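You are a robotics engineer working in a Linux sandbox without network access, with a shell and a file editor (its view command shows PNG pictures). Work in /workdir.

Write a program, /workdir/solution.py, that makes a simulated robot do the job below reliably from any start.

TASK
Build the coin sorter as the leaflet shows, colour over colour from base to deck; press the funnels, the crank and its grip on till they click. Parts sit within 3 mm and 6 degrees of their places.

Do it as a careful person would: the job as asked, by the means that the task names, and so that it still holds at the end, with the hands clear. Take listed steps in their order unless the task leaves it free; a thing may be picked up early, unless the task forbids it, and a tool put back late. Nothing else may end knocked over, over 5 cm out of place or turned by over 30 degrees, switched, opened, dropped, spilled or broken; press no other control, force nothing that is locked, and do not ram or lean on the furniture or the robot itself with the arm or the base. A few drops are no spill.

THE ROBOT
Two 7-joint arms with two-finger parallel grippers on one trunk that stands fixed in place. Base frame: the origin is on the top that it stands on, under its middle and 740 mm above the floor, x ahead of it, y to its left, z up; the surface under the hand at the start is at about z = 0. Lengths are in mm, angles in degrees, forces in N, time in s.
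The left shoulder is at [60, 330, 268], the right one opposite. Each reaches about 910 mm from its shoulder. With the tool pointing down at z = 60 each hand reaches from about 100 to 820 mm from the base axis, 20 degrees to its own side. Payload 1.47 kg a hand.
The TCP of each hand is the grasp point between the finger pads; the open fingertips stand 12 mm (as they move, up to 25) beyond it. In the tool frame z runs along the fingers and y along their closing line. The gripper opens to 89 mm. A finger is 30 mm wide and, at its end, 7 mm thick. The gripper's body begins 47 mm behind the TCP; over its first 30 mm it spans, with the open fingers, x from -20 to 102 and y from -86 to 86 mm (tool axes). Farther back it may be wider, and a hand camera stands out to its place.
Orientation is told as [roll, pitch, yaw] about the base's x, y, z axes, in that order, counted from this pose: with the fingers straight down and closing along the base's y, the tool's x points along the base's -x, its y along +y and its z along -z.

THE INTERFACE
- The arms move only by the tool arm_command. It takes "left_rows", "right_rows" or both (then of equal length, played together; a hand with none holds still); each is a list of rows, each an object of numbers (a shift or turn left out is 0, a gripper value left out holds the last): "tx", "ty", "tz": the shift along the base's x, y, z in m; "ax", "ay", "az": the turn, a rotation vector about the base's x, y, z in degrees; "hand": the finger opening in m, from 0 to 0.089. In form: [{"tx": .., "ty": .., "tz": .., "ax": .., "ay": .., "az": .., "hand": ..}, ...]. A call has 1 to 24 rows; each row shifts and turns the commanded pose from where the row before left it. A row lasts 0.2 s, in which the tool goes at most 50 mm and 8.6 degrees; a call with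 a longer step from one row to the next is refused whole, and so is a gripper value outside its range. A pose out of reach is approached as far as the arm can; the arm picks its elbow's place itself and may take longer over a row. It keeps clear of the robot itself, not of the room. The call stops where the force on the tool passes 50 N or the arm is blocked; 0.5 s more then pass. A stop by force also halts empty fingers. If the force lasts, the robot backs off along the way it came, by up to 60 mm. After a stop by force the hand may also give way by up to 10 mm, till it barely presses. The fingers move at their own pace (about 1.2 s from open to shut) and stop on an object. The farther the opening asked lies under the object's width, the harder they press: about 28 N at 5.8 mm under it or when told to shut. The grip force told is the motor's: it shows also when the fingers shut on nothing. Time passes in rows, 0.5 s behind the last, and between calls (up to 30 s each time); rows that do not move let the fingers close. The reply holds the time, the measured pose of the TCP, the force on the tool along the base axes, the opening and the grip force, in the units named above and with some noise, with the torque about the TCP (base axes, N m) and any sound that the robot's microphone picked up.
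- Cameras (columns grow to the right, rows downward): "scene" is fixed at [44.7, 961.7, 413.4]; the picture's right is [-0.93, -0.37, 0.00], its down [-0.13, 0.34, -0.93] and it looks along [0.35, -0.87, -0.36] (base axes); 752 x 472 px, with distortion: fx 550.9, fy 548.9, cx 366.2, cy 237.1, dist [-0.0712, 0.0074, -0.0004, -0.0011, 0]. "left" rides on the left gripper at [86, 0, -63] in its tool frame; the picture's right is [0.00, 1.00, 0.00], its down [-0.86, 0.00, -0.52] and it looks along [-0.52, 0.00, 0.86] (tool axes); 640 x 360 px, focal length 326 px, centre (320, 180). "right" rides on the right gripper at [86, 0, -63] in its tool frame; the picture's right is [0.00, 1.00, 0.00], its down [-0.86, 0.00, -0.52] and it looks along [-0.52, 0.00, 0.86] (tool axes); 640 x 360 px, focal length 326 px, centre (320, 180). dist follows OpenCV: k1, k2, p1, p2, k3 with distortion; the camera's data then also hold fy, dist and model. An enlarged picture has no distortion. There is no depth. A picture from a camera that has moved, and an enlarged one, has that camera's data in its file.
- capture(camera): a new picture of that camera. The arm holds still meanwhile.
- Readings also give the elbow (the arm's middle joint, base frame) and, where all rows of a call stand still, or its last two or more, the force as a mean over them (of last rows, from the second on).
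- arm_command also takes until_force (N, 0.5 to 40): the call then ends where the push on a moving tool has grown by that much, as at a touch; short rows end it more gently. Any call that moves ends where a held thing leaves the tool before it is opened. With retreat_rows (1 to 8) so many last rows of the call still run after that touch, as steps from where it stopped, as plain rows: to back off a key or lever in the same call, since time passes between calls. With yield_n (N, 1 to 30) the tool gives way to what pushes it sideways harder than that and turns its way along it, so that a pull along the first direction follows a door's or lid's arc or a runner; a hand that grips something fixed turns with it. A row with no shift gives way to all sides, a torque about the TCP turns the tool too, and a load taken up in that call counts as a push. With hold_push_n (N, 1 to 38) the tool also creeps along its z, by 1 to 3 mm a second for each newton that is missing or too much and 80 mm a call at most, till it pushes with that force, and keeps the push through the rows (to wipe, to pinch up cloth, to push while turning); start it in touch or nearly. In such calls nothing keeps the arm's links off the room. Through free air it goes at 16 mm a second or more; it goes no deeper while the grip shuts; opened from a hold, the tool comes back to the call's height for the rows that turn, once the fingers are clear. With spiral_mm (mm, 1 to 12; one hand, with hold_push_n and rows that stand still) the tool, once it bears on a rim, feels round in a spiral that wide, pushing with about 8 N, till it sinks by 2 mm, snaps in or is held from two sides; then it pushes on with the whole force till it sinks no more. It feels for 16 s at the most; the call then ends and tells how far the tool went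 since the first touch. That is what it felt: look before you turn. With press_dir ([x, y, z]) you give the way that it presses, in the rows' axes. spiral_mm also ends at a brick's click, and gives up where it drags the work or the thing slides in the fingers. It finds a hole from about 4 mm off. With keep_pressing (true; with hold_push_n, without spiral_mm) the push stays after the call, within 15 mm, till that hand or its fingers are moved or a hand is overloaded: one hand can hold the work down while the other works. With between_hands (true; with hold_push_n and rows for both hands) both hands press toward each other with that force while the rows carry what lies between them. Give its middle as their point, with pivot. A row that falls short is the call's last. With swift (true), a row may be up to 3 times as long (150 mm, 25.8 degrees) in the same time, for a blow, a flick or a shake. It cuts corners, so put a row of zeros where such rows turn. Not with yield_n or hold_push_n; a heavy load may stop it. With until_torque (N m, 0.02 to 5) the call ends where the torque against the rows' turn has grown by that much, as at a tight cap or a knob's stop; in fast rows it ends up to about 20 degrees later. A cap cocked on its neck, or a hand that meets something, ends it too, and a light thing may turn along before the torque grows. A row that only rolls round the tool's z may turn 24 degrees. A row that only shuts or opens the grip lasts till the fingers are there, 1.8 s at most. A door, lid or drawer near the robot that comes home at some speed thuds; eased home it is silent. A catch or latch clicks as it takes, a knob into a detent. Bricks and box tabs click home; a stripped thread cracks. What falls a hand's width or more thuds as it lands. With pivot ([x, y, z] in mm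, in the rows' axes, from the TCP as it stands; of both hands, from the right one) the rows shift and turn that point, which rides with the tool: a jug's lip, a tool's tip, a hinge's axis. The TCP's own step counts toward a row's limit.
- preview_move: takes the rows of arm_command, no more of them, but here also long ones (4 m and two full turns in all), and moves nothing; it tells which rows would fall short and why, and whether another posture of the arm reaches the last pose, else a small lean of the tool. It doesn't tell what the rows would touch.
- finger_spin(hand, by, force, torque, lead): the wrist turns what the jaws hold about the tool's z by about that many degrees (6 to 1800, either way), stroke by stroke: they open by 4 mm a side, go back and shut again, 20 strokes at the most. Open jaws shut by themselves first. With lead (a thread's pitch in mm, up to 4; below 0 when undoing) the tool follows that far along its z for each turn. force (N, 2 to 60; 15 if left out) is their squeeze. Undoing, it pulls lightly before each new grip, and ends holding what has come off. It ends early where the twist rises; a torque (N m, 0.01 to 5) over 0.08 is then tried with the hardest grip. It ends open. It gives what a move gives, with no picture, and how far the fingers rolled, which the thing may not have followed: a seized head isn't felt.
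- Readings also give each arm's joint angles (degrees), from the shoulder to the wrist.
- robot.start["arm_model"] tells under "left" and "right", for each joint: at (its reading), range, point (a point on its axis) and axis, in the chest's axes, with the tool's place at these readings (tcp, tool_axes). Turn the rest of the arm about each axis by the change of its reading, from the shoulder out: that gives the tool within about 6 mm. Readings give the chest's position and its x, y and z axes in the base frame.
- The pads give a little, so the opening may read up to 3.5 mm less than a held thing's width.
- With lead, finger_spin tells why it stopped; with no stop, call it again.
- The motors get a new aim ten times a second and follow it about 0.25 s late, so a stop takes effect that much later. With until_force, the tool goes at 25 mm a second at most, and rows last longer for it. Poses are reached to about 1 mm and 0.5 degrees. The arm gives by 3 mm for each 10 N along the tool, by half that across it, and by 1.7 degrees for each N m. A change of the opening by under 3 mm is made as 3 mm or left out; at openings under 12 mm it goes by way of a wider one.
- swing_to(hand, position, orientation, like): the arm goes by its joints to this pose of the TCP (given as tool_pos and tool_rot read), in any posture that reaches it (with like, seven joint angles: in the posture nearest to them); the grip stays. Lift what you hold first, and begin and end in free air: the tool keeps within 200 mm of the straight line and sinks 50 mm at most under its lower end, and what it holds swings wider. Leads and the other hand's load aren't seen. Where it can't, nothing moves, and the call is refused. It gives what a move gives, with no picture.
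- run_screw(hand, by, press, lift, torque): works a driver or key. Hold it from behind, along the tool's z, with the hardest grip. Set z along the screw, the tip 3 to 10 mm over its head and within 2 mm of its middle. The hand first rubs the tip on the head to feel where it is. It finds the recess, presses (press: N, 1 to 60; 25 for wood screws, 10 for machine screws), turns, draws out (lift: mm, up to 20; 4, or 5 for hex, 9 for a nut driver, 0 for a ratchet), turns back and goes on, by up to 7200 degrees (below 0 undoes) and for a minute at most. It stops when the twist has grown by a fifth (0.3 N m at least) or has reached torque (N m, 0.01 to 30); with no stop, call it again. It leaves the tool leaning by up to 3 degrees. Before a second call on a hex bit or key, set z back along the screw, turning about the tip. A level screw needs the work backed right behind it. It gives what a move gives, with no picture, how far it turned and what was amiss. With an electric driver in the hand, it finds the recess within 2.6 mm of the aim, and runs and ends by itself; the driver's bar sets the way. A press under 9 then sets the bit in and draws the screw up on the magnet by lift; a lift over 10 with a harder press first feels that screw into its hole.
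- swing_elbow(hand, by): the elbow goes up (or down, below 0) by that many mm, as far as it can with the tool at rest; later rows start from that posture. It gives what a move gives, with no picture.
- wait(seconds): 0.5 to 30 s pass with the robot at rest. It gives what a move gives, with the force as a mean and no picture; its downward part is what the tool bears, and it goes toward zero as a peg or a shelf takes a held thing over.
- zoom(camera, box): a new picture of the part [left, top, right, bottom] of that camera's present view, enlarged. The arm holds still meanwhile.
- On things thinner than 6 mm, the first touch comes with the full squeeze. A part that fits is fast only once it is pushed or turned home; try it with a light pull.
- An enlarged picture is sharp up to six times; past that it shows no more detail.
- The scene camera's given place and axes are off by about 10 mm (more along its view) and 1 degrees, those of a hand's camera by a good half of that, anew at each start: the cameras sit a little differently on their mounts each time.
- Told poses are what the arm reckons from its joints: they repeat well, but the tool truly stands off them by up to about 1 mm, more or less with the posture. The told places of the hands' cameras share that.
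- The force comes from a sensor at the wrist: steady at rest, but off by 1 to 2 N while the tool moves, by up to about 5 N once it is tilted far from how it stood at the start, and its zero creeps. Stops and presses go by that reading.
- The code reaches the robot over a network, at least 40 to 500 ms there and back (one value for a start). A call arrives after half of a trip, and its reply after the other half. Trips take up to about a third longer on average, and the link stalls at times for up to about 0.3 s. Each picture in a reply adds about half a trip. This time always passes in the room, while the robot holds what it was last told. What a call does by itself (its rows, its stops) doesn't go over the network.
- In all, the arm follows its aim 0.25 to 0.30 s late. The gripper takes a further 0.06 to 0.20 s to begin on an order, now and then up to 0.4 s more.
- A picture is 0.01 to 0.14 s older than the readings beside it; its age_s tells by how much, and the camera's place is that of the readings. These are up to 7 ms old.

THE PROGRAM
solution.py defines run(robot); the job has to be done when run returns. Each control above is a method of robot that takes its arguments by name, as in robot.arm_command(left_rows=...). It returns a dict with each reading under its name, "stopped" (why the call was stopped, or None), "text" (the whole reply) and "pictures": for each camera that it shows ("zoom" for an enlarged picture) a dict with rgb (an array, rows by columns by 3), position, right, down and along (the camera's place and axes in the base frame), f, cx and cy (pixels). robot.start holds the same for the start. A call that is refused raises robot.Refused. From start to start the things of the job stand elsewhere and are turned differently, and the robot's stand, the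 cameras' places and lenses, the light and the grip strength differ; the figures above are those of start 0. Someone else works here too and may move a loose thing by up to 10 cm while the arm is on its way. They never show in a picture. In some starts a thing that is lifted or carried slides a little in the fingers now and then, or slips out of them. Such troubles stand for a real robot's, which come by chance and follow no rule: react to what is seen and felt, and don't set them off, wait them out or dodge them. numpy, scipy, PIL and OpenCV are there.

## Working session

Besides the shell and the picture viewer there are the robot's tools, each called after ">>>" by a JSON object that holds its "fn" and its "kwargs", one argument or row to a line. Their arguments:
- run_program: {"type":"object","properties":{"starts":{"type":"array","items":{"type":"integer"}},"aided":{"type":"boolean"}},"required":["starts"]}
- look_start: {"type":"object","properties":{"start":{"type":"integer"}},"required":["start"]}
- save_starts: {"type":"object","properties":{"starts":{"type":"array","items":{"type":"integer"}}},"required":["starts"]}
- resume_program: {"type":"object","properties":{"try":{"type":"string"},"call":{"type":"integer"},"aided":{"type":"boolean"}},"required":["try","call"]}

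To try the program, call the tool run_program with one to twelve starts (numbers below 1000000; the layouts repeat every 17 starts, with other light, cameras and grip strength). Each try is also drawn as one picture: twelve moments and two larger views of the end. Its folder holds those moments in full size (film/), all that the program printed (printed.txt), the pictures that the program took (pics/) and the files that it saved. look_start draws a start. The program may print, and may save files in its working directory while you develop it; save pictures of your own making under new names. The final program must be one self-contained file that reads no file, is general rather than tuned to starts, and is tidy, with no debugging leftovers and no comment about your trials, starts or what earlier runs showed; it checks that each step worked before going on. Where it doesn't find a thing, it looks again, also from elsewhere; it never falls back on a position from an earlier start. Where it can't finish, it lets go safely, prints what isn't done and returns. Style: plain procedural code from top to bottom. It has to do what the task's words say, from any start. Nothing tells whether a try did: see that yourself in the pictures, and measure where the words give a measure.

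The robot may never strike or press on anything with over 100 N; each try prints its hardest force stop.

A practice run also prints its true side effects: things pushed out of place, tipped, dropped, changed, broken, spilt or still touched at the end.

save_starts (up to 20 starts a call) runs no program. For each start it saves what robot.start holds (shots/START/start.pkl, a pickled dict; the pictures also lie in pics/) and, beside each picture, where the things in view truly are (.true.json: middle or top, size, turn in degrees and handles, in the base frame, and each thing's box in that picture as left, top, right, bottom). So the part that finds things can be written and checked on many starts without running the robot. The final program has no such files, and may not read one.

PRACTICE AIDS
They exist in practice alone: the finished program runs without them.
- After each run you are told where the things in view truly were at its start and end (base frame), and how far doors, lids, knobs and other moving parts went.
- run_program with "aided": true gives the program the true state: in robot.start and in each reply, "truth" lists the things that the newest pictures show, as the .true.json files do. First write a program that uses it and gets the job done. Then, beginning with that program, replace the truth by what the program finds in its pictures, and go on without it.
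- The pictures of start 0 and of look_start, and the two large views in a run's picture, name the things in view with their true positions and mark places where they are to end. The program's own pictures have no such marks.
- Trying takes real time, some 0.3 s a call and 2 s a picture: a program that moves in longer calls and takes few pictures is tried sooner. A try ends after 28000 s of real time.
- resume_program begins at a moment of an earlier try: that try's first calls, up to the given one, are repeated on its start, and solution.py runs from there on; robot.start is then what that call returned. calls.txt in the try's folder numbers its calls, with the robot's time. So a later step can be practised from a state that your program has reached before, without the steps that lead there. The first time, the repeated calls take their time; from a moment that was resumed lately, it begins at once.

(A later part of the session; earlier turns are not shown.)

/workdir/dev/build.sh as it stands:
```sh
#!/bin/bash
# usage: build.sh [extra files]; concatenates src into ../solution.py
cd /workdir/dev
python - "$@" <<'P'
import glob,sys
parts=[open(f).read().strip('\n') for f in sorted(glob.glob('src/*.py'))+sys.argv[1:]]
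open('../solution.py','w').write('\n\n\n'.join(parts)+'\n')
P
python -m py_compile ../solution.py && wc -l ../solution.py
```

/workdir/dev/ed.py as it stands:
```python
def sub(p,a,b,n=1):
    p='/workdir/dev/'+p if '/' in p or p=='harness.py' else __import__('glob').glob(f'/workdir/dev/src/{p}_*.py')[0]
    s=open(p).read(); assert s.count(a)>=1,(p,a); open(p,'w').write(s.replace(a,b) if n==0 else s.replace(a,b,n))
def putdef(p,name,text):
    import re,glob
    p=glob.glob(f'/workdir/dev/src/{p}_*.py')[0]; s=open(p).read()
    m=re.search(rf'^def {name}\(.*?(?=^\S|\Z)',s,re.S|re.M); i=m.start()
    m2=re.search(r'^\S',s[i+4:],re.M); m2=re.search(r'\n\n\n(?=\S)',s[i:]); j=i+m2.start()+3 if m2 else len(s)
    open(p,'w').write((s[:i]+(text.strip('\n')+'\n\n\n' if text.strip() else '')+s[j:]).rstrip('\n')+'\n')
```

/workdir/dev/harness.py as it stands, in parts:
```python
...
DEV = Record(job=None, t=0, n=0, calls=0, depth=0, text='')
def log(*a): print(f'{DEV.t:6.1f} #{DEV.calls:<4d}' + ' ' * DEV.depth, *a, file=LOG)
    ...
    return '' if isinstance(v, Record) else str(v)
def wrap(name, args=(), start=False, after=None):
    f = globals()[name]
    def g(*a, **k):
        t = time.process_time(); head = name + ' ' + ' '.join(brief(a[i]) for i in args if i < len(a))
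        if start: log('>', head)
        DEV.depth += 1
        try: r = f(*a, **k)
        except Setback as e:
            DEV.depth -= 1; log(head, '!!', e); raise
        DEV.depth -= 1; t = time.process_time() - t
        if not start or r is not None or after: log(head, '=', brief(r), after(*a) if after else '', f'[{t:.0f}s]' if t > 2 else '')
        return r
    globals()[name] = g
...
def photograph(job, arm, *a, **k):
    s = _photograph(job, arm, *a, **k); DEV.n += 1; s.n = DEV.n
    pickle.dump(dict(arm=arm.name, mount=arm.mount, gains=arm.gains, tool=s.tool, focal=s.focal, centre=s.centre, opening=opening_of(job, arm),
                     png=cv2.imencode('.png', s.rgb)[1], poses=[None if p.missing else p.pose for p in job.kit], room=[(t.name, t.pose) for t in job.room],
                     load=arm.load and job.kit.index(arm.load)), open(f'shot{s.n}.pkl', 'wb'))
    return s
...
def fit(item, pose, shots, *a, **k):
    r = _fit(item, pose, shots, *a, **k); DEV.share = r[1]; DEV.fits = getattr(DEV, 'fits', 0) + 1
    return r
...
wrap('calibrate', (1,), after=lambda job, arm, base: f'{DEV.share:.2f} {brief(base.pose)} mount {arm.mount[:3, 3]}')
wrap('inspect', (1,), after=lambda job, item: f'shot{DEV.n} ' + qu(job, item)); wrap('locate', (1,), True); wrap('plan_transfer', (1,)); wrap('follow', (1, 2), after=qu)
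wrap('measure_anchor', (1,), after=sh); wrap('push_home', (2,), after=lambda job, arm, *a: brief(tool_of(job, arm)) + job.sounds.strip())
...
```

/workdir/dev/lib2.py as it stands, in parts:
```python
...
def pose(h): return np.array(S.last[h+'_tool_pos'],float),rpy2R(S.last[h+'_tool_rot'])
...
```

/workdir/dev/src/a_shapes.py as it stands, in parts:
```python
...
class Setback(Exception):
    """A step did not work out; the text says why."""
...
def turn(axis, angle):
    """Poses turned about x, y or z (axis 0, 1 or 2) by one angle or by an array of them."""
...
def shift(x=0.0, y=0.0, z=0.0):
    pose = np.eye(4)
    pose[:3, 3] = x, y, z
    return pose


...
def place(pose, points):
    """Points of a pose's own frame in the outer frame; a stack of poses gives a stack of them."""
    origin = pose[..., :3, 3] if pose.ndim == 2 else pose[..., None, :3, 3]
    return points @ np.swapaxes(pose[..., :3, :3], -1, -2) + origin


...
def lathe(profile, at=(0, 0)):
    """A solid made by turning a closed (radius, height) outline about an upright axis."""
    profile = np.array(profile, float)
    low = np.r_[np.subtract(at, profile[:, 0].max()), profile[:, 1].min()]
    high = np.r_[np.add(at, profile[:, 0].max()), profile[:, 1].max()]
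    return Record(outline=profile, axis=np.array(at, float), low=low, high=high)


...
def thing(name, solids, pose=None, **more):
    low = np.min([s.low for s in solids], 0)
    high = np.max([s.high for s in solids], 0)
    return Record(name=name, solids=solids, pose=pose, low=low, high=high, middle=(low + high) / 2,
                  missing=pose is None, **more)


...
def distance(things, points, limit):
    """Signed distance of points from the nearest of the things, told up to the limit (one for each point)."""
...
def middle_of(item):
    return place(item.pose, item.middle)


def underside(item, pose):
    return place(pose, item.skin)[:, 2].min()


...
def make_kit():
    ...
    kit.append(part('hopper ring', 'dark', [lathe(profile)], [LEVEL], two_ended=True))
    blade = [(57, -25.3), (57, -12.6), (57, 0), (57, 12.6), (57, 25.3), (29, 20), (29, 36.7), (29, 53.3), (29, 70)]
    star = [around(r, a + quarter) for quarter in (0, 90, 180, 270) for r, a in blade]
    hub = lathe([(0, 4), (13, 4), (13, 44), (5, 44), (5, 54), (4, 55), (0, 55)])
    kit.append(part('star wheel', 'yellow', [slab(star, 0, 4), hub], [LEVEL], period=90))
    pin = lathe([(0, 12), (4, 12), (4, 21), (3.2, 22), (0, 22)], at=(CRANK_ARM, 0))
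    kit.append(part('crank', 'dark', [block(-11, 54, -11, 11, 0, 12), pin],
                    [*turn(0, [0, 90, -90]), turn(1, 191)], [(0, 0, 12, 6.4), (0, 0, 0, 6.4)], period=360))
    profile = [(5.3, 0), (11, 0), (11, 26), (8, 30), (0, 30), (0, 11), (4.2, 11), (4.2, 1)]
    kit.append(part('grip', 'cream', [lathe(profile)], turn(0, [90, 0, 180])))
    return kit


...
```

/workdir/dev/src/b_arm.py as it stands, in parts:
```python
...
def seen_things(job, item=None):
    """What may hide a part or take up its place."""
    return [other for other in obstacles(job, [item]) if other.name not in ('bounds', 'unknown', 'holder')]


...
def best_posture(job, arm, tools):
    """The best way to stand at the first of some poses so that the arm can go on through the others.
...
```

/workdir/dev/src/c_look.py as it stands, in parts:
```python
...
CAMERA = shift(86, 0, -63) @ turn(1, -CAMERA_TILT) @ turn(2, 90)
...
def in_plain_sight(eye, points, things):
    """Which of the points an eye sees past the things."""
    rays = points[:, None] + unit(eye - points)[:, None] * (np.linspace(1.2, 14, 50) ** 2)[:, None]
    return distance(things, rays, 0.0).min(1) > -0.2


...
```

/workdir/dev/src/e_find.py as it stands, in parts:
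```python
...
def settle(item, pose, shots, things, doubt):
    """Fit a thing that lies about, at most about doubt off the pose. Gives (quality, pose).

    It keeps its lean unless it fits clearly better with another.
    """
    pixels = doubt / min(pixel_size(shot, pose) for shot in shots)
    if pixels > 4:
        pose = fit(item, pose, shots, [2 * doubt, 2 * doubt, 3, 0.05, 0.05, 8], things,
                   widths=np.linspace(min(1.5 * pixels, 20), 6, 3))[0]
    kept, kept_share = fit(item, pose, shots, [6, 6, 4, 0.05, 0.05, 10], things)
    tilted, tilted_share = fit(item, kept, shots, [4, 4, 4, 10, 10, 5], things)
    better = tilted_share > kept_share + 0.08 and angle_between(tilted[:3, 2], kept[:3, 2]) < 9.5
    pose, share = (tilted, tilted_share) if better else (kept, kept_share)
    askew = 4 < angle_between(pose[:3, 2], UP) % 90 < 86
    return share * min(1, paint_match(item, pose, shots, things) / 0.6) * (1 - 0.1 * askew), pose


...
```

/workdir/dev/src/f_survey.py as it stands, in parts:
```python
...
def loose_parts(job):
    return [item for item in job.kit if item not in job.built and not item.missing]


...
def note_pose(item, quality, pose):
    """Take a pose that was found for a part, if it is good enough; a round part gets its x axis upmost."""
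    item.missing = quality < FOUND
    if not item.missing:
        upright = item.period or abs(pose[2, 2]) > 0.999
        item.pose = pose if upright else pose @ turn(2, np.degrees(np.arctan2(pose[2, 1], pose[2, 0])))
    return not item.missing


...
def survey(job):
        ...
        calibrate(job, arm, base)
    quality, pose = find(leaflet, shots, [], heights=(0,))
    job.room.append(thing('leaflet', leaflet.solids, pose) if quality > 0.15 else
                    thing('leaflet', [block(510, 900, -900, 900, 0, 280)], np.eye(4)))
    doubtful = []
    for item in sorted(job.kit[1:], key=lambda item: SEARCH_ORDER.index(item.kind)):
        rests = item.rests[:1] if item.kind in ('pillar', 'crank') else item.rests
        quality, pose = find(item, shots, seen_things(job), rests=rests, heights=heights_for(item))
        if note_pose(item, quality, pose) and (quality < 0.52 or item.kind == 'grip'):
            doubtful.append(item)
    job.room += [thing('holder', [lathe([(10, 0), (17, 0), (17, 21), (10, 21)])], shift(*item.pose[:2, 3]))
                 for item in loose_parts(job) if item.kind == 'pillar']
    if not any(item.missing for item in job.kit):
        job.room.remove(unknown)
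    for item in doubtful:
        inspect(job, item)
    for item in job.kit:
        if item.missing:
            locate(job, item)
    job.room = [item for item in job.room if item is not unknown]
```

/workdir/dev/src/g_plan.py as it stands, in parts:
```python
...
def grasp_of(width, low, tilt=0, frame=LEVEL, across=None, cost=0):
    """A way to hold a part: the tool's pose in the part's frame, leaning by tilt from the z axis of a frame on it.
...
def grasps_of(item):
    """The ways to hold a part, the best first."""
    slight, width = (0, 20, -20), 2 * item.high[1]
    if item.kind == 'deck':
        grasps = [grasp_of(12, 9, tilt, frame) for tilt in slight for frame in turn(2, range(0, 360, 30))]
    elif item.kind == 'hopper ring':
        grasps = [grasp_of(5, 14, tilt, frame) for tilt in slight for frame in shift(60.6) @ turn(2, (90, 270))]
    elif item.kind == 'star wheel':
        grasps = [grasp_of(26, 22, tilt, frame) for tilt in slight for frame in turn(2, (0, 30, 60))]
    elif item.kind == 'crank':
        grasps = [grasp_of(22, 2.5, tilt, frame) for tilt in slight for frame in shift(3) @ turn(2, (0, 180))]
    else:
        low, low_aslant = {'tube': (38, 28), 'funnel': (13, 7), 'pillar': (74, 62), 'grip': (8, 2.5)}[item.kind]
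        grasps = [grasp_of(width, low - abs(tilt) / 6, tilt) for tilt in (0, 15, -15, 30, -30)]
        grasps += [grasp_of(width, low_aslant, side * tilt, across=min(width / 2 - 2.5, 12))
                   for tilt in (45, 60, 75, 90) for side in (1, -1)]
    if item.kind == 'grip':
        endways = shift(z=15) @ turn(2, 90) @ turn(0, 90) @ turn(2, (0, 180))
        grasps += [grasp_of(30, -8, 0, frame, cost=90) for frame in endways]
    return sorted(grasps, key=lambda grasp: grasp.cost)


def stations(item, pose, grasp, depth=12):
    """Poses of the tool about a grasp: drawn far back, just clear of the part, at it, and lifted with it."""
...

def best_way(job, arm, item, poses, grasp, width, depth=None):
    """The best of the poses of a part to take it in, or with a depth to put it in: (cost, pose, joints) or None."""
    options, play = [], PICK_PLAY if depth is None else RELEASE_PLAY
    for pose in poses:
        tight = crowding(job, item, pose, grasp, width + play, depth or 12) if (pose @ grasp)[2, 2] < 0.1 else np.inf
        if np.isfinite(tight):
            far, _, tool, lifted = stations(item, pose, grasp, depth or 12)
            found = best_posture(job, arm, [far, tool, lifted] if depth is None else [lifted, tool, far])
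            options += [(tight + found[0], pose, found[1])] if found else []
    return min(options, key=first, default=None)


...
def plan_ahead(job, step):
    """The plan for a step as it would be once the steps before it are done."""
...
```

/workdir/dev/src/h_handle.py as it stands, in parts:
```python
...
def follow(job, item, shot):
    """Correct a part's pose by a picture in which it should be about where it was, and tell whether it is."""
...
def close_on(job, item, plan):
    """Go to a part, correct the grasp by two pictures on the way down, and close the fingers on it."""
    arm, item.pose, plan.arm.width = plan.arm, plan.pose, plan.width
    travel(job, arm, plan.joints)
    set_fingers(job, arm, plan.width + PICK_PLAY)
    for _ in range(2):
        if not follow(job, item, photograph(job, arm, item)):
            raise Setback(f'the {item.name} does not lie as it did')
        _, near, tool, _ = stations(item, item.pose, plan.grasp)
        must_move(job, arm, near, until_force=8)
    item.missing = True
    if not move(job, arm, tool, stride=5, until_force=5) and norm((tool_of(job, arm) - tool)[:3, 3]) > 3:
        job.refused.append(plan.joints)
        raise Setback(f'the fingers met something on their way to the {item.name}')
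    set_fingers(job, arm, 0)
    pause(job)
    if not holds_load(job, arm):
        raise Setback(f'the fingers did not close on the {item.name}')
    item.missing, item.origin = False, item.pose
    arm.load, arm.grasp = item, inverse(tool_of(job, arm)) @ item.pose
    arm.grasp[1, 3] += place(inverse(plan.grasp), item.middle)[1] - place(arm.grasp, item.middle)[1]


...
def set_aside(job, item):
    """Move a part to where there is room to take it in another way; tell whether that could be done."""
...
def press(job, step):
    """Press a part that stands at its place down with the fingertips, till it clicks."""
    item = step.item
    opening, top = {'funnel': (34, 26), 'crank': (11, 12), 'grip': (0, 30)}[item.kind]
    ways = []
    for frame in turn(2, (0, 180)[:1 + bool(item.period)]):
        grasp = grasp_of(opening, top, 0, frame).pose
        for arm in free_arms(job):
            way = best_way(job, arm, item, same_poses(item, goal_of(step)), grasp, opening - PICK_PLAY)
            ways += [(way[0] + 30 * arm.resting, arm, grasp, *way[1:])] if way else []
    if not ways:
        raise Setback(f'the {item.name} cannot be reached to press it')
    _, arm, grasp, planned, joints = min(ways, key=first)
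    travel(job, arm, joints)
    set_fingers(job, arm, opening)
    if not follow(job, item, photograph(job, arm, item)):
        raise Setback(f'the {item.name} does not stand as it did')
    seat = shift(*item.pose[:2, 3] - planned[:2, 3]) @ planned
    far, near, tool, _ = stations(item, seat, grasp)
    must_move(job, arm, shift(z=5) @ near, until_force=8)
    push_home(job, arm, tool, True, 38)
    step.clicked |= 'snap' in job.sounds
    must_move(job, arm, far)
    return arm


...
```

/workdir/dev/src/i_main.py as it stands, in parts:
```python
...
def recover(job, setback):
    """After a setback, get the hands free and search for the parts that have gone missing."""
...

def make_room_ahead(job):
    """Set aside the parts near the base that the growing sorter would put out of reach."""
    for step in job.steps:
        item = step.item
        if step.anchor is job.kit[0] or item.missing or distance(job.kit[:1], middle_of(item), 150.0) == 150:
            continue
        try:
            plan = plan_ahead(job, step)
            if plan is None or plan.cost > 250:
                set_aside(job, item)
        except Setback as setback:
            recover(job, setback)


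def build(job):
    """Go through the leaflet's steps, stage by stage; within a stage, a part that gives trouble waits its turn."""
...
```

```bash
cd /workdir/dev; python - <<'P'
from ed import *
sub('a',"[(5.3, 0), (11, 0), (11, 26), (8, 30), (0, 30), (0, 11), (4.2, 11), (4.2, 1)]","[(5.4, 0), (10.5, 0), (10.5, 25), (6.9, 29.2), (0, 29.2), (0, 11), (4.2, 11), (4.2, 1.2)]")
sub('g',"""        endways = shift(z=15) @ turn(2, 90) @ turn(0, 90) @ turn(2, (0, 180))
        grasps += [grasp_of(30, -8, 0, frame, cost=90) for frame in endways]""","""        endways = shift(*item.middle) @ turn(2, 90) @ turn(0, 90) @ turn(2, (0, 180))
        grasps += [grasp_of(item.high[2], -7.5, 0, frame, cost=90) for frame in endways]""")
sub('h',"'grip': (0, 30)}","'grip': (0, 29.2)}")
sub('e',"""    tilted, tilted_share =""","""    if underside(item, kept) < -2:
        kept, kept_share = fit(item, shift(z=-underside(item, kept)) @ kept, shots, [6, 6, 0.3, 0.05, 0.05, 10],
                               things, widths=(10, 7, 5, 3, 2, 1.5))
    tilted, tilted_share =""")
sub('g',"""def best_way(""",'''def hidden_part(job, item, pose, tool):
    """How much of a part other things hide from the camera of a tool, from 0 to 1."""
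    points = place(pose, item.skin[::len(item.skin) // 12 + 1])
    return 1 - in_plain_sight(place(tool, CAMERA[:3, 3]), points, seen_things(job, item)).mean()


def best_way(''')
sub('g',"""            far, _, tool, lifted = stations(item, pose, grasp, depth or 12)
            found = best_posture(job, arm, [far, tool, lifted] if depth is None else [lifted, tool, far])
""","""            far, near, tool, lifted = stations(item, pose, grasp, depth or 12)
            found = best_posture(job, arm, [far, tool, lifted] if depth is None else [lifted, tool, far])
            if found and depth is None:
                tight += 50 * (hidden_part(job, item, pose, far) + hidden_part(job, item, pose, near))
""")
sub('h',"""        if not follow(job, item, photograph(job, arm, item)):
            raise Setback(f'the {item.name} does not lie as it did')""","""        if not follow(job, item, photograph(job, arm, item)):
            job.refused += [plan.joints] * item.missing
            raise Setback(f'the {item.name} does not lie as it did')""")
sub('f',"""(quality < 0.52 or item.kind == 'grip'):""","""(quality < 0.52 or item.kind in ('pillar', 'grip')):""")
sub('f',"""    job.room += [thing('holder', [lathe([(10, 0), (17, 0), (17, 21), (10, 21)])], shift(*item.pose[:2, 3]))
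                 for item in loose_parts(job) if item.kind == 'pillar']
""","")
sub('f',"""    job.room = [item for item in job.room if item is not unknown]
""","""    job.room = [item for item in job.room if item is not unknown]
    job.room += [thing('holder', [lathe([(10, 0), (17, 0), (17, 21), (10, 21)])], shift(*item.pose[:2, 3]))
                 for item in loose_parts(job) if item.kind == 'pillar']
""")
putdef('i','make_room_ahead','''
def make_room_ahead(job):
    """Set aside the parts near the base that the growing sorter would make hard to reach."""
    for step in (step for step in job.steps if step.anchor is not job.kit[0]):
        item = step.item
        for _ in range(3):
            try:
                if not item.missing and distance(job.kit[:1], middle_of(item), 150.0) < 150:
                    plan = plan_ahead(job, step)
                    if plan is None or plan.cost > 170:
                        set_aside(job, item)
                break
            except Setback as setback:
                recover(job, setback)
''')
P
./build.sh harness.py; grep -h "plan_transfer" ../runs/015_start*/log.txt | grep -v "tube\|funnel\|pillar" | cut -c1-120
```

```text
1941 ../solution.py
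 153.6 #69   plan_transfer hopper ring = plan right c39 tool <[249.8 235.6  48.8] z[   0    0 -100] a161.5> q[ 50.  30. 
 153.6 #69   plan_transfer crank = plan left c62 tool <[393.3 304.4  36.9] z[   0    0 -100] a-6.3> q[ 25. -23. -20. 150
 153.6 #69   plan_transfer grip = None  
 153.6 #69    plan_transfer grip = None  
 153.6 #69    plan_transfer grip = None  
 153.6 #69    plan_transfer grip = None  
 153.6 #69    plan_transfer grip = plan right c135 tool <[495.6  41.4  26.7] z[   0    0 -100] a-169.1> q[  23.   24.   
 846.9 #485   plan_transfer deck = plan left c53 tool <[429.7 435.8  54.8] z[   0    0 -100] a-119.8> q[  16.  -13.  -31
 893.7 #512   plan_transfer hopper ring = plan left c40 tool <[328.3 305.2  48.8] z[   0    0 -100] a-78.5> q[ 12. -37. 
 936.7 #539   plan_transfer star wheel = plan left c57 tool <[226.5 478.3  60.9] z[-32  11 -94] a161.7> q[-19. -29.  -3.
 984.3 #569   plan_transfer crank = plan left c44 tool <[393.3 304.4  36.9] z[   0    0 -100] a-6.3> q[ 32. -24. -27. 15
1060.5 #598   plan_transfer crank = plan left c40 tool <[389.1 305.3  34.7] z[   0    0 -100] a-5.8> q[ 30. -25. -25. 15
1122.9 #644   plan_transfer grip = None  
1127.4 #647   plan_transfer grip = None  
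1127.4 #647    plan_transfer grip = None  
1127.4 #647    plan_transfer grip = None  
1127.4 #647    plan_transfer grip = None  
1127.4 #647    plan_transfer grip = None  
1127.4 #647    plan_transfer grip = None  
1127.4 #647    plan_transfer grip = None  
1131.9 #650   plan_transfer grip = None  
1131.9 #650    plan_transfer grip = None  
1131.9 #650    plan_transfer grip = None  
1131.9 #650    plan_transfer grip = None  
1131.9 #650    plan_transfer grip = None  
1131.9 #650    plan_transfer grip = None  
1131.9 #650    plan_transfer grip = None  
1136.5 #653   plan_transfer grip = None  
1136.5 #653    plan_transfer grip = None  
1136.5 #653    plan_transfer grip = None  
1136.5 #653    plan_transfer grip = None  
1136.5 #653    plan_transfer grip = None  
1136.5 #653    plan_transfer grip = None  
1136.5 #653    plan_transfer grip = None  
1141.0 #656   plan_transfer grip = None  
1141.0 #656    plan_transfer grip = None  
1141.0 #656    plan_transfer grip = None  
1141.0 #656    plan_transfer grip = None  
1141.0 #656    plan_transfer grip = None  
1141.0 #656    plan_transfer grip = None  
1141.0 #656    plan_transfer grip = None  
 157.0 #74   plan_transfer hopper ring = plan left c63 tool <[249.9 239.   47.3] z[-31 -15 -94] a-154.2> q[  12.  -28.  
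 157.0 #74   plan_transfer crank = plan left c53 tool <[343.7 291.6  35.8] z[   0    0 -100] a-27.8> q[ 12. -33.  -4. 15
 157.0 #74   plan_transfer grip = plan left c115 tool <[453.6  84.6  28.4] z[  3  74 -67] a87.4> q[ 48.  51.  14.  64. -
 819.4 #497   plan_transfer deck = plan left c54 tool <[381.8 434.4  53.1] z[   0    0 -100] a-120.1> q[   6.  -22.  -24
 864.0 #527   plan_transfer hopper ring = plan left c57 tool <[249.9 239.   47.3] z[-31 -15 -94] a-154.2> q[  44.  -34. 
 913.7 #559   plan_transfer star wheel = plan left c60 tool <[211.6 464.1  58.4] z[  0 -34 -94] a-90.5> q[ -31.  -33.  -
 967.0 #594   plan_transfer crank = plan left c46 tool <[343.7 291.6  35.8] z[   0    0 -100] a-27.8> q[ 22. -34. -15. 1
1013.6 #629   plan_transfer grip = plan left c109 tool <[453.6  84.6  28.4] z[  3  74 -67] a87.4> q[ 53.  50.   4.  65. 
1024.4 #636   plan_transfer grip = None  
1024.4 #636    plan_transfer grip = None  
1024.4 #636    plan_transfer grip = None  
1024.4 #636    plan_transfer grip = None  
1024.4 #636    plan_transfer grip = None  
1024.4 #636    plan_transfer grip = None  
1024.4 #636    plan_transfer grip = None  
1028.1 #639   plan_transfer grip = None  
1028.1 #639    plan_transfer grip = None  
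1028.1 #639    plan_transfer grip = None  
1028.1 #639    plan_transfer grip = None  
1028.1 #639    plan_transfer grip = None  
1028.1 #639    plan_transfer grip = None  
1028.1 #639    plan_transfer grip = None  
1031.5 #642   plan_transfer grip = None  
1031.5 #642    plan_transfer grip = None  
1031.5 #642    plan_transfer grip = None  
1031.5 #642    plan_transfer grip = None  
1031.5 #642    plan_transfer grip = None  
1031.5 #642    plan_transfer grip = None  
1031.5 #642    plan_transfer grip = None  
1035.0 #645   plan_transfer grip = None  
1035.0 #645    plan_transfer grip = None  
1035.0 #645    plan_transfer grip = None  
1035.0 #645    plan_transfer grip = None  
1035.0 #645    plan_transfer grip = None  
1035.0 #645    plan_transfer grip = None  
1035.0 #645    plan_transfer grip = None  
 146.7 #73   plan_transfer hopper ring = plan left c51 tool <[320.  352.9  46.7] z[   0    0 -100] a-88.9> q[ 11. -41. -
 146.7 #73   plan_transfer crank = plan left c51 tool <[395.6 309.3  36.9] z[   0    0 -100] a-1.6> q[ 22. -22. -19. 149
 146.7 #73   plan_transfer grip = plan left c148 tool <[520.8 219.8  28.9] z[-25   7 -97] a165.4> q[ 56.  34. -53.  95. 
 873.1 #559   plan_transfer deck = plan left c52 tool <[429.1 486.2  55.3] z[   0    0 -100] a-119.9> q[   9.   -9.  -31
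 930.2 #605   plan_transfer hopper ring = plan left c44 tool <[320.  352.9  46.7] z[   0    0 -100] a91.1> q[  1. -39.  
 972.5 #635   plan_transfer star wheel = plan left c40 tool <[258.8 510.5  56.7] z[   0    0 -100] a-179.7> q[-42. -37. 
1012.6 #665   plan_transfer crank = plan left c39 tool <[395.6 309.3  36.9] z[   0    0 -100] a-1.6> q[ 22. -22. -19. 14
1060.5 #703   plan_transfer grip = plan left c153 tool <[520.8 219.8  28.9] z[-25   7 -97] a165.4> q[ 56.  34. -53.  95.
1070.0 #710   plan_transfer grip = None  
1070.0 #710    plan_transfer grip = None  
1070.0 #710    plan_transfer grip = None  
1070.0 #710    plan_transfer grip = None  
1070.0 #710    plan_transfer grip = None  
1070.0 #710    plan_transfer grip = None  
1070.0 #710    plan_transfer grip = None  
1073.9 #713   plan_transfer grip = None  
1073.9 #713    plan_transfer grip = None  
1073.9 #713    plan_transfer grip = None  
1073.9 #713    plan_transfer grip = None  
1073.9 #713    plan_transfer grip = None  
1073.9 #713    plan_transfer grip = None  
1073.9 #713    plan_transfer grip = None  
1077.8 #716   plan_transfer grip = None  
1077.8 #716    plan_transfer grip = None  
1077.8 #716    plan_transfer grip = None  
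1077.8 #716    plan_transfer grip = None  
1077.8 #716    plan_transfer grip = None  
1077.8 #716    plan_transfer grip = None  
1077.8 #716    plan_transfer grip = None  
1081.4 #719   plan_transfer grip = None  
1081.4 #719    plan_transfer grip = None  
1081.4 #719    plan_transfer grip = None  
1081.4 #719    plan_transfer grip = None  
1081.4 #719    plan_transfer grip = None  
1081.4 #719    plan_transfer grip = None  
1081.4 #719    plan_transfer grip = None  
 168.1 #79   plan_transfer hopper ring = plan left c47 tool <[325.2 386.6  46.2] z[   0    0 -100] a-79.8> q[  1. -37. -
 168.1 #79   plan_transfer crank = plan left c43 tool <[431.1 376.2  34.2] z[   0    0 -100] a-60.2> q[ 11. -14. -18. 14
 168.1 #79   plan_transfer grip = plan left c184 tool <[501.  196.4  26.4] z[   0    0 -100] a15.6> q[  6.   3.  11. 125
 889.0 #523   plan_transfer deck = plan left c52 tool <[430.7 498.1  55.1] z[   0    0 -100] a-120.7> q[   7.   -8.  -31
 935.3 #553   plan_transfer hopper ring = plan left c40 tool <[325.2 386.6  46.2] z[   0    0 -100] a-79.8> q[ -4. -37. 
 980.1 #583   plan_transfer star wheel = plan left c39 tool <[241.7 533.6  56. ] z[   0    0 -100] a49.4> q[-40. -36.  -
1024.4 #613   plan_transfer crank = plan left c39 tool <[431.1 376.2  34.2] z[   0    0 -100] a119.8> q[ -2. -13.  -5. 1
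1076.5 #651   plan_transfer grip = None  
1080.6 #654   plan_transfer grip = None  
1080.6 #654    plan_transfer grip = None  
1080.6 #654    plan_transfer grip = None  
1080.6 #654    plan_transfer grip = None  
1080.6 #654    plan_transfer grip = None  
1080.6 #654    plan_transfer grip = None  
1080.6 #654    plan_transfer grip = None  
1085.3 #657   plan_transfer grip = None  
1085.3 #657    plan_transfer grip = None  
1085.3 #657    plan_transfer grip = None  
1085.3 #657    plan_transfer grip = None  
1085.3 #657    plan_transfer grip = None  
1085.3 #657    plan_transfer grip = None  
1085.3 #657    plan_transfer grip = None  
1089.8 #660   plan_transfer grip = None  
1089.8 #660    plan_transfer grip = None  
1089.8 #660    plan_transfer grip = None  
1089.8 #660    plan_transfer grip = None  
1089.8 #660    plan_transfer grip = None  
1089.8 #660    plan_transfer grip = None  
1089.8 #660    plan_transfer grip = None  
1094.5 #663   plan_transfer grip = None  
1094.5 #663    plan_transfer grip = None  
1094.5 #663    plan_transfer grip = None  
1094.5 #663    plan_transfer grip = None  
1094.5 #663    plan_transfer grip = None  
1094.5 #663    plan_transfer grip = None  
1094.5 #663    plan_transfer grip = None  
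```

```bash
cd /workdir/dev; python - <<'P'
from ed import *
sub('f',"""        upright = item.period or abs(pose[2, 2]) > 0.999
""","""        pose = shift(z=max(0, -underside(item, pose))) @ pose
        upright = item.period or abs(pose[2, 2]) > 0.999
""")
sub('harness.py',"wrap('plan_transfer', (1,));","wrap('plan_transfer', (1,), quiet=True);")
sub('harness.py',"def wrap(name, args=(), start=False, after=None):","def wrap(name, args=(), start=False, after=None, quiet=False):")
sub('harness.py',"        if not start or r is not None or after: log(","        if quiet and r is None and DEV.depth > 1: return r\n        if not start or r is not None or after: log(")
P
./build.sh harness.py
```

```text
1943 ../solution.py
```

>>> {"fn": "run_program", "kwargs": {
  "starts": [0,1,2,4,5,6]
}}

```text
start 0: the program ran to its end; ended at 148 s after 79 calls; force stops 0; side effects: none; picture: runs/016_start0/film.png
truly, at the start (base frame, mm): sorter base middle [345.0, 90.0, 11.0], turned -90.0 degrees; dime sorting tube middle [360.0, -58.0, 40.0], turned 50.0 degrees; cent sorting tube middle [464.0, -150.0, 32.0], turned 115.0 degrees; nickel sorting tube middle [335.0, -284.0, 40.0], turned -90.0 degrees; quarter sorting tube middle [364.0, -124.0, 40.0], turned 73.0 degrees; sorter pillar middle [407.0, -86.0, 64.0], turned -90.0 degrees; sorter pillar middle [407.0, -152.0, 64.0], turned -90.0 degrees; sorter pillar middle [407.0, -218.0, 64.0], turned -90.0 degrees; sorter pillar middle [407.0, -284.0, 64.0], turned -90.0 degrees; sorting deck middle [430.0, 435.0, 37.0], turned -90.0 degrees; hopper ring middle [268.0, 293.0, 26.0], turned -90.0 degrees; star wheel middle [222.0, 480.0, 36.0], turned -18.0 degrees; dime funnel middle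 [257.0, -138.0, 21.0], turned -147.0 degrees; cent funnel middle [273.0, -282.0, 21.0], turned -18.0 degrees; nickel funnel middle [251.0, -64.0, 21.0], turned -166.0 degrees; quarter funnel middle [166.0, -239.0, 13.0], turned -166.0 degrees
truly, at the end (base frame, mm): sorter base middle [345.0, 90.0, 11.0], turned -90.0 degrees; dime sorting tube middle [360.0, -58.0, 40.0], turned 50.0 degrees; cent sorting tube middle [464.0, -150.0, 32.0], turned 115.0 degrees; nickel sorting tube middle [335.0, -284.0, 40.0], turned -90.0 degrees; quarter sorting tube middle [364.0, -124.0, 40.0], turned 73.0 degrees; sorter pillar middle [407.0, -86.0, 64.0], turned -90.0 degrees; sorter pillar middle [407.0, -152.0, 64.0], turned -90.0 degrees; sorter pillar middle [407.0, -218.0, 64.0], turned -90.0 degrees; sorter pillar middle [407.0, -284.0, 64.0], turned -90.0 degrees; sorting deck middle [430.0, 435.0, 37.0], turned -90.0 degrees; hopper ring middle [268.0, 293.0, 26.0], turned -90.0 degrees; star wheel middle [222.0, 480.0, 36.0], turned -18.0 degrees; dime funnel middle [257.0, -138.0, 21.0], turned -147.0 degrees; cent funnel middle [273.0, -282.0, 21.0], turned -18.0 degrees; nickel funnel middle [251.0, -64.0, 21.0], turned -166.0 degrees; quarter funnel middle [166.0, -239.0, 13.0], turned -166.0 degrees
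Stopped: the left camera cannot be calibrated on the base.
Not done: green tube, red tube, blue tube, orange tube, green funnel, red funnel, blue funnel, orange funnel, pillar, pillar, pillar, pillar, deck, hopper ring, star wheel, crank, grip.

start 1: the program ran to its end; ended at 431 s after 223 calls; force stops 0; side effects: none; picture: runs/016_start1/film.png
truly, at the start (base frame, mm): sorter base middle [286.0, 30.0, 11.0], turned -169.0 degrees; dime sorting tube middle [355.0, -145.0, 40.0], turned -9.0 degrees; cent sorting tube middle [462.0, -158.0, 32.0], turned -5.0 degrees; nickel sorting tube middle [335.0, -334.0, 40.0], turned -90.0 degrees; quarter sorting tube middle [324.0, -228.0, 40.0], turned -24.0 degrees; sorter pillar middle [407.0, -136.0, 64.0], turned -90.0 degrees; sorter pillar middle [407.0, -202.0, 64.0], turned -90.0 degrees; sorter pillar middle [407.0, -268.0, 64.0], turned -90.0 degrees; sorter pillar middle [407.0, -334.0, 64.0], turned -90.0 degrees; sorting deck middle [430.0, 385.0, 37.0], turned -90.0 degrees; hopper ring middle [268.0, 243.0, 26.0], turned -90.0 degrees; star wheel middle [201.0, 380.0, 36.0], turned -5.0 degrees; dime funnel middle [263.0, -202.0, 21.0], turned -90.0 degrees; cent funnel middle [172.0, -228.0, 13.0], turned -63.0 degrees; nickel funnel middle [212.0, -132.0, 18.0], turned -115.0 degrees; quarter funnel middle [247.0, -300.0, 21.0], turned -170.0 degrees
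truly, at the end (base frame, mm): sorter base middle [286.0, 30.0, 11.0], turned -169.0 degrees; dime sorting tube middle [309.0, 65.0, 41.0], turned 7.0 degrees; cent sorting tube middle [251.0, 54.0, 41.0], turned -5.0 degrees; nickel sorting tube middle [262.0, -5.0, 41.0], turned -88.0 degrees; quarter sorting tube middle [321.0, 7.0, 41.0], turned -23.0 degrees; sorter pillar middle [407.0, -136.0, 64.0], turned -90.0 degrees; sorter pillar middle [407.0, -202.0, 64.0], turned -90.0 degrees; sorter pillar middle [407.0, -268.0, 64.0], turned -90.0 degrees; sorter pillar middle [407.0, -334.0, 64.0], turned -90.0 degrees; sorting deck middle [430.0, 385.0, 37.0], turned -90.0 degrees; hopper ring middle [268.0, 243.0, 26.0], turned -90.0 degrees; star wheel middle [201.0, 380.0, 36.0], turned -5.0 degrees; dime funnel middle [331.0, -215.0, 21.0], turned -86.0 degrees; cent funnel middle [172.0, -228.0, 13.0], turned -63.0 degrees; nickel funnel middle [212.0, -132.0, 18.0], turned -115.0 degrees; quarter funnel middle [247.0, -300.0, 21.0], turned -170.0 degrees
_step(job, step)
    ~~~~~~~^^^^^^^^^^^
  File "solution.py", line 1877, in g
    try: r = f(*a, **k)
             ~^^^^^^^^^
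  File "solution.py", line 1791, in do_step
    arm = bring(job, step)
  File "solution.py", line 1772, in bring
    take(job, item, plan)
    ~~~~^^^^^^^^^^^^^^^^^
  File "solution.py", line 1473, in take
    close_on(job, item, plan)
    ~~~~~~~~^^^^^^^^^^^^^^^^^
  File "solution.py", line 1455, in close_on
    job.refused += [plan.joints] * item.missing
                   ~~~~~~~~~~~~~~^~~~~~~~~~~~~~
TypeError: can't multiply sequence by non-int of type 'numpy.bool'

start 2: the program ran to its end; ended at 1406 s after 778 calls; force stops 0; side effects: none; picture: runs/016_start2/film.png
truly, at the start (base frame, mm): sorter base middle [343.0, 145.0, 11.0], turned -82.0 degrees; dime sorting tube middle [360.0, -184.0, 40.0], turned 79.0 degrees; cent sorting tube middle [464.0, -60.0, 32.0], turned 69.0 degrees; nickel sorting tube middle [335.0, -234.0, 40.0], turned -90.0 degrees; quarter sorting tube middle [355.0, -60.0, 40.0], turned -23.0 degrees; sorter pillar middle [407.0, -36.0, 64.0], turned -90.0 degrees; sorter pillar middle [407.0, -102.0, 64.0], turned -90.0 degrees; sorter pillar middle [407.0, -168.0, 64.0], turned -90.0 degrees; sorter pillar middle [407.0, -234.0, 64.0], turned -90.0 degrees; sorting deck middle [430.0, 485.0, 37.0], turned -90.0 degrees; hopper ring middle [251.0, 362.0, 26.0], turned -8.0 degrees; star wheel middle [260.0, 510.0, 36.0], turned -90.0 degrees; dime funnel middle [464.0, -232.0, 13.0], turned 17.0 degrees; cent funnel middle [270.0, -171.0, 21.0], turned -148.0 degrees; nickel funnel middle [287.0, -8.0, 21.0], turned 60.0 degrees; quarter funnel middle [141.0, -192.0, 13.0], turned 37.0 degrees
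truly, at the end (base frame, mm): sorter base middle [343.0, 145.0, 11.0], turned -82.0 degrees; nickel sorting tube middle [377.0, 120.0, 41.0], turned -41.0 degrees; quarter sorting tube middle [369.0, 179.0, 41.0], turned -59.0 degrees; sorter pillar middle [262.0, 208.0, 64.0], turned -47.0 degrees; sorter pillar middle [426.0, 83.0, 64.0], turned -48.0 degrees; sorter pillar middle [281.0, 63.0, 64.0], turned -54.0 degrees; sorting deck middle [344.0, 145.0, 124.0], turned -82.0 degrees; hopper ring middle [344.0, 145.0, 131.0], turned 73.0 degrees; star wheel middle [344.0, 145.0, 141.0], turned -171.0 degrees; dime funnel middle [310.0, 171.0, 78.0], turned 66.0 degrees; cent funnel middle [318.0, 112.0, 78.0], turned 179.0 degrees; nickel funnel middle [377.0, 120.0, 78.0], turned 111.0 degrees; quarter funnel middle [369.0, 179.0, 78.0], turned -75.0 degrees; sorter crank middle [348.0, 123.0, 168.0], turned -81.0 degrees; crank grip middle [351.0, 101.0, 184.0], turned 86.0 degrees; hopper parts board middle [360.0, 425.0, 10.0], turned -90.0 degrees
The coin sorter is built.

start 4: the program ran to its end; ended at 926 s after 574 calls; force stops 0; side effects: none; picture: runs/016_start4/film.png
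truly, at the start (base frame, mm): sorter base middle [286.0, 139.0, 11.0], turned -98.0 degrees; dime sorting tube middle [337.0, -227.0, 40.0], turned 51.0 degrees; cent sorting tube middle [343.0, -7.0, 40.0], turned 11.0 degrees; nickel sorting tube middle [267.0, -49.0, 40.0], turned -155.0 degrees; quarter sorting tube middle [488.0, -147.0, 16.0], turned 86.0 degrees; sorter pillar middle [407.0, -36.0, 64.0], turned -90.0 degrees; sorter pillar middle [407.0, -102.0, 64.0], turned -90.0 degrees; sorter pillar middle [407.0, -168.0, 64.0], turned -90.0 degrees; sorter pillar middle [407.0, -234.0, 64.0], turned -90.0 degrees; sorting deck middle [430.0, 485.0, 37.0], turned -90.0 degrees; hopper ring middle [259.0, 351.0, 26.0], turned 173.0 degrees; star wheel middle [260.0, 510.0, 36.0], turned -90.0 degrees; dime funnel middle [263.0, -102.0, 21.0], turned -90.0 degrees; cent funnel middle [269.0, -187.0, 21.0], turned -10.0 degrees; nickel funnel middle [350.0, -99.0, 21.0], turned -55.0 degrees; quarter funnel middle [137.0, -221.0, 13.0], turned 48.0 degrees
truly, at the end (base frame, mm): sorter base middle [286.0, 139.0, 11.0], turned -98.0 degrees; dime sorting tube middle [260.0, 173.0, 41.0], turned 118.0 degrees; cent sorting tube middle [253.0, 113.0, 41.0], turned 24.0 degrees; nickel sorting tube middle [312.0, 105.0, 41.0], turned -129.0 degrees; quarter sorting tube middle [320.0, 165.0, 41.0], turned 98.0 degrees; sorter pillar middle [224.0, 221.0, 64.0], turned -63.0 degrees; sorter pillar middle [349.0, 57.0, 64.0], turned -83.0 degrees; sorter pillar middle [205.0, 76.0, 64.0], turned -47.0 degrees; sorter pillar middle [369.0, 202.0, 64.0], turned -33.0 degrees; sorting deck middle [430.0, 485.0, 37.0], turned -90.0 degrees; hopper ring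 middle [259.0, 351.0, 26.0], turned 173.0 degrees; star wheel middle [260.0, 510.0, 36.0], turned -90.0 degrees; dime funnel middle [260.0, 173.0, 78.0], turned -52.0 degrees; cent funnel middle [253.0, 113.0, 78.0], turned 19.0 degrees; nickel funnel middle [312.0, 105.0, 78.0], turned -49.0 degrees; quarter funnel middle [320.0, 165.0, 78.0], turned -48.0 degrees
Setback: the orange tube cannot be reached.
Setback: the red tube does not sit right.
Setback: the red tube cannot be reached.
Setback: the red tube cannot be reached.
Setback: the red tube cannot be reached.
Setback: the red tube cannot be reached.
Stopped: the red tube could not be put in.
Not done: red tube, deck, hopper ring, star wheel, crank, grip.

start 5: the program ran to its end; ended at 1089 s after 738 calls; force stops 0; side effects: none; picture: runs/016_start5/film.png
truly, at the start (base frame, mm): sorter base middle [381.0, 35.0, 11.0], turned 106.0 degrees; dime sorting tube middle [495.0, -104.0, 13.0], turned 93.0 degrees; cent sorting tube middle [461.0, -214.0, 32.0], turned 146.0 degrees; nickel sorting tube middle [350.0, -265.0, 40.0], turned 110.0 degrees; quarter sorting tube middle [337.0, -204.0, 40.0], turned -91.0 degrees; sorter pillar middle [410.0, -139.0, 64.0], turned -91.0 degrees; sorter pillar middle [409.0, -205.0, 64.0], turned -91.0 degrees; sorter pillar middle [407.0, -271.0, 64.0], turned -91.0 degrees; sorter pillar middle [406.0, -337.0, 64.0], turned -91.0 degrees; sorting deck middle [424.0, 384.0, 37.0], turned -91.0 degrees; hopper ring middle [260.0, 243.0, 26.0], turned -91.0 degrees; star wheel middle [218.0, 438.0, 36.0], turned -30.0 degrees; dime funnel middle [346.0, -133.0, 21.0], turned 72.0 degrees; cent funnel middle [234.0, -350.0,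 21.0], turned -147.0 degrees; nickel funnel middle [236.0, -138.0, 21.0], turned 92.0 degrees; quarter funnel middle [251.0, -228.0, 21.0], turned -56.0 degrees
truly, at the end (base frame, mm): sorter base middle [381.0, 35.0, 11.0], turned 106.0 degrees; dime sorting tube middle [418.0, 15.0, 41.0], turned 108.0 degrees; cent sorting tube middle [401.0, 72.0, 41.0], turned -163.0 degrees; nickel sorting tube middle [344.0, 56.0, 41.0], turned 151.0 degrees; quarter sorting tube middle [361.0, -2.0, 41.0], turned 24.0 degrees; sorter pillar middle [291.0, 85.0, 64.0], turned 11.0 degrees; sorter pillar middle [431.0, 126.0, 64.0], turned -63.0 degrees; sorter pillar middle [332.0, -55.0, 64.0], turned 79.0 degrees; sorter pillar middle [472.0, -14.0, 64.0], turned -59.0 degrees; sorting deck middle [382.0, 35.0, 124.0], turned 106.0 degrees; hopper ring middle [382.0, 35.0, 131.0], turned 80.0 degrees; star wheel middle [382.0, 35.0, 141.0], turned -74.0 degrees; dime funnel middle [418.0, 15.0, 78.0], turned 91.0 degrees; cent funnel middle [401.0, 72.0, 78.0], turned 166.0 degrees; nickel funnel middle [344.0, 56.0, 78.0], turned 136.0 degrees; quarter funnel middle [361.0, -2.0, 78.0], turned 133.0 degrees
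Setback: the right hand was stopped on its way.
Setback: the right hand was stopped on its way.
Setback: the right hand was stopped on its way.
_step(job, step)
    ~~~~~~~^^^^^^^^^^^
  File "solution.py", line 1877, in g
    try: r = f(*a, **k)
             ~^^^^^^^^^
  File "solution.py", line 1791, in do_step
    arm = bring(job, step)
  File "solution.py", line 1772, in bring
    take(job, item, plan)
    ~~~~^^^^^^^^^^^^^^^^^
  File "solution.py", line 1473, in take
    close_on(job, item, plan)
    ~~~~~~~~^^^^^^^^^^^^^^^^^
  File "solution.py", line 1455, in close_on
    job.refused += [plan.joints] * item.missing
                   ~~~~~~~~~~~~~~^~~~~~~~~~~~~~
TypeError: can't multiply sequence by non-int of type 'numpy.bool'

start 6: the program ran to its end; ended at 221 s after 104 calls; force stops 0; side effects: none; picture: runs/016_start6/film.png
truly, at the start (base frame, mm): sorter base middle [344.0, 133.0, 11.0], turned -95.0 degrees; dime sorting tube middle [338.0, -221.0, 40.0], turned -143.0 degrees; cent sorting tube middle [357.0, -153.0, 40.0], turned -1.0 degrees; nickel sorting tube middle [491.0, -60.0, 14.0], turned -88.0 degrees; quarter sorting tube middle [207.0, -79.0, 32.0], turned 157.0 degrees; sorter pillar middle [407.0, -36.0, 64.0], turned -90.0 degrees; sorter pillar middle [407.0, -102.0, 64.0], turned -90.0 degrees; sorter pillar middle [407.0, -168.0, 64.0], turned -90.0 degrees; sorter pillar middle [407.0, -234.0, 64.0], turned -90.0 degrees; sorting deck middle [431.0, 498.0, 37.0], turned -91.0 degrees; hopper ring middle [266.0, 376.0, 26.0], turned -2.0 degrees; star wheel middle [242.0, 533.0, 36.0], turned 49.0 degrees; dime funnel middle [258.0, -14.0, 21.0], turned 95.0 degrees; cent funnel middle [160.0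, -192.0, 13.0], turned -62.0 degrees; nickel funnel middle [461.0, -235.0, 17.0], turned 14.0 degrees; quarter funnel middle [263.0, -168.0, 21.0], turned -90.0 degrees
truly, at the end (base frame, mm): sorter base middle [344.0, 133.0, 11.0], turned -95.0 degrees; dime sorting tube middle [338.0, -221.0, 40.0], turned -143.0 degrees; cent sorting tube middle [357.0, -153.0, 40.0], turned -1.0 degrees; nickel sorting tube middle [491.0, -60.0, 14.0], turned -88.0 degrees; quarter sorting tube middle [207.0, -79.0, 32.0], turned 157.0 degrees; sorter pillar middle [407.0, -36.0, 64.0], turned -90.0 degrees; sorter pillar middle [407.0, -102.0, 64.0], turned -90.0 degrees; sorter pillar middle [407.0, -168.0, 64.0], turned -90.0 degrees; sorter pillar middle [407.0, -234.0, 64.0], turned -90.0 degrees; sorting deck middle [431.0, 498.0, 37.0], turned -91.0 degrees; hopper ring middle [266.0, 376.0, 26.0], turned -2.0 degrees; star wheel middle [242.0, 533.0, 36.0], turned 49.0 degrees; dime funnel middle [258.0, -14.0, 21.0], turned 95.0 degrees; cent funnel middle [160.0, -192.0, 13.0], turned -62.0 degrees; nickel funnel middle [461.0, -235.0, 17.0], turned 14.0 degrees; quarter funnel middle [263.0, -168.0, 21.0], turned -90.0 degrees
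^^^^
  File "solution.py", line 1813, in make_room_ahead
    set_aside(job, item)
    ~~~~~~~~~^^^^^^^^^^^
  File "solution.py", line 1877, in g
    try: r = f(*a, **k)
             ~^^^^^^^^^
  File "solution.py", line 1552, in set_aside
    take(job, item, plan)
    ~~~~^^^^^^^^^^^^^^^^^
  File "solution.py", line 1473, in take
    close_on(job, item, plan)
    ~~~~~~~~^^^^^^^^^^^^^^^^^
  File "solution.py", line 1455, in close_on
    job.refused += [plan.joints] * item.missing
                   ~~~~~~~~~~~~~~^~~~~~~~~~~~~~
TypeError: can't multiply sequence by non-int of type 'numpy.bool'
```

```bash
cd /workdir/runs; grep -A14 "look_over_sorter" 016_start4/log.txt | head -20 | cut -c1-170; echo; grep -n -m1 "do_step hopper" 016_start5/log.txt; sed -n '/do_step hopper/,$p' 016_start5/log.txt | grep -v "^  File\|^    \|bear" | cut -c1-200 | head -70
```

```text
 840.0 #540   > look_over_sorter base
 849.0 #546    measure_anchor base = True 0.88 <[286.5 138.8  -0.3] z[  0   0 100] a-97.6> 
 849.0 #546    measure_anchor base = True 0.87 <[286.5 138.8  -0.3] z[  0   0 100] a-97.6> 
 849.0 #546    sits_right green tube (shot87,shot88) = False q0.82 off [-0.7 -0.   3. ] (3.12,0.01) 
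 863.9 #552    measure_anchor base = True 0.88 <[286.7 138.3  -0.2] z[  0   0 100] a-97.6> 
 863.9 #552    sits_right green tube (shot89,shot90) = True q0.72 off [-0.5 -0.3  2.2] (2.30,0.01) 
 863.9 #552    measure_anchor base = True 0.87 <[286.5 138.8  -0.3] z[  0   0 100] a-97.6> 
 863.9 #552    sits_right red tube (shot87,shot88) = False q0.80 off [ 2.1 -8.2 -2.5] (6.87,3.71) 
 875.7 #558    measure_anchor base = True 0.81 <[286.7 138.8  -0.4] z[  0   0 100] a-97.5> 
 875.7 #558    sits_right red tube (shot91,shot92) = False q0.74 off [0.5 0.2 2.7] (2.77,0.03) 
 875.7 #558   look_over_sorter base !! the red tube does not sit right
 875.7 #558  do_step deck !! the red tube does not sit right
 875.7 #558  > withdraw right
 879.1 #561  > do_step red tube
 879.1 #561   plan_transfer red tube = None  
 879.1 #561   > set_aside red tube
 879.1 #561    spare_places red tube = ([ 460. -360.    0.],[ 360. -360.    0.],[ 200. -120.    0.])  
 879.1 #561   set_aside red tube = False  [7s]
 879.1 #561  do_step red tube !! the red tube cannot be reached
 879.1 #561  > withdraw right

309: 996.0 #674  > do_step hopper ring
 996.0 #674  > do_step hopper ring
 996.0 #674   plan_transfer hopper ring = plan left c44 tool <[317.3 222.8  48.6] z[   0    0 -100] a70.6> q[-13. -41.  34. 158.  25.  60.  72.]  [5s]
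1005.1 #678   follow hopper ring shot97 = True q0.85 <[260.  243.6   8.8] z[  1   1 100] a-19.4> 
1010.6 #681   follow hopper ring shot98 = True q0.75 <[260.3 243.5   8.9] z[  1   1 100] a-19.4> 
1025.1 #689   carry left = <[381.   35.3 113.1] z[  0   0 100] a151.3> [-11. -24.  52. 139.  22.  58. -92.] 
1027.0 #692   measure_load shot99 d [ 0.8 -0.1 -0.1] [ 0.2 -0.1 -0. ] share 0.85 fits 1 w 4.8
1027.0 #692   measure_anchor deck = True 0.62 <[381.   34.8 108. ] z[  0   0 100] a106.2> 
1035.1 #699   push_home <[328.2  64.6 152.9] z[   0    0 -100] a-118.8> = True <[328.2  64.  152.6] z[   0    1 -100] a-118.8> 
1039.8 #704   measure_anchor deck = True 0.72 <[381.   34.8 108.1] z[  0   0 100] a106.3> 
1039.8 #704   sits_right hopper ring (shot100) = True q0.68 off [-0.5  0.2 -0. ] (0.58,0.01) 
1039.8 #704  > do_step star wheel
1039.8 #704   plan_transfer star wheel = plan left c61 tool <[220.5 441.9  59.5] z[-17 -30 -94] a-120.3> q[  -6.  -33.  -36.  152.  -11.   75. -150.]  
1045.8 #708   follow star wheel shot101 = True q0.85 <[218.  437.1   8.8] z[  0   0 100] a59.8> 
1050.8 #711   follow star wheel shot102 = True q0.80 <[217.8 436.8   8.7] z[  0   0 100] a59.9> 
1064.3 #719   carry left = <[381.   34.8 114.6] z[  0   0 100] a16.3> [  -5.    6.   40.  113.   12.   76. -132.] 
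1066.9 #722   measure_load shot103 d [ 0.   0.1 -0.2] [-0.2  0.4 -0.1] share 0.71 fits 1 w 25.9
1066.9 #722   measure_anchor deck = True 0.78 <[381.   35.6 108.1] z[  0   0 100] a106.3> 
1076.5 #729   push_home <[386.3  37.  164.9] z[-32 -10 -94] a-163.5> = True <[386.3  36.8 163.9] z[-32  -9 -94] a-163.3> 
1081.6 #734   measure_anchor deck = True 0.87 <[380.9  35.6 108.2] z[  0   0 100] a106.2> 
1081.6 #734   sits_right star wheel (shot104) = True q0.75 off [-0.2  0.   0. ] (0.18,0.02) 
1081.6 #734  > do_step crank
1081.6 #734   plan_transfer crank = plan left c52 tool <[412.8 266.6  36.2] z[   0    0 -100] a85.0> q[ -8. -17.  17. 146.   6.  51.  90.]  
1089.2 #738   follow crank shot105 = False q0.93 <[413.  269.7  20.3] z[   1   -4 -100] a-94.8> 
1089.2 #738   Traceback (most recent call last):
TypeError: can't multiply sequence by non-int of type 'numpy.bool'

1089.2 #738   end; cpu 192 wall 1018
```

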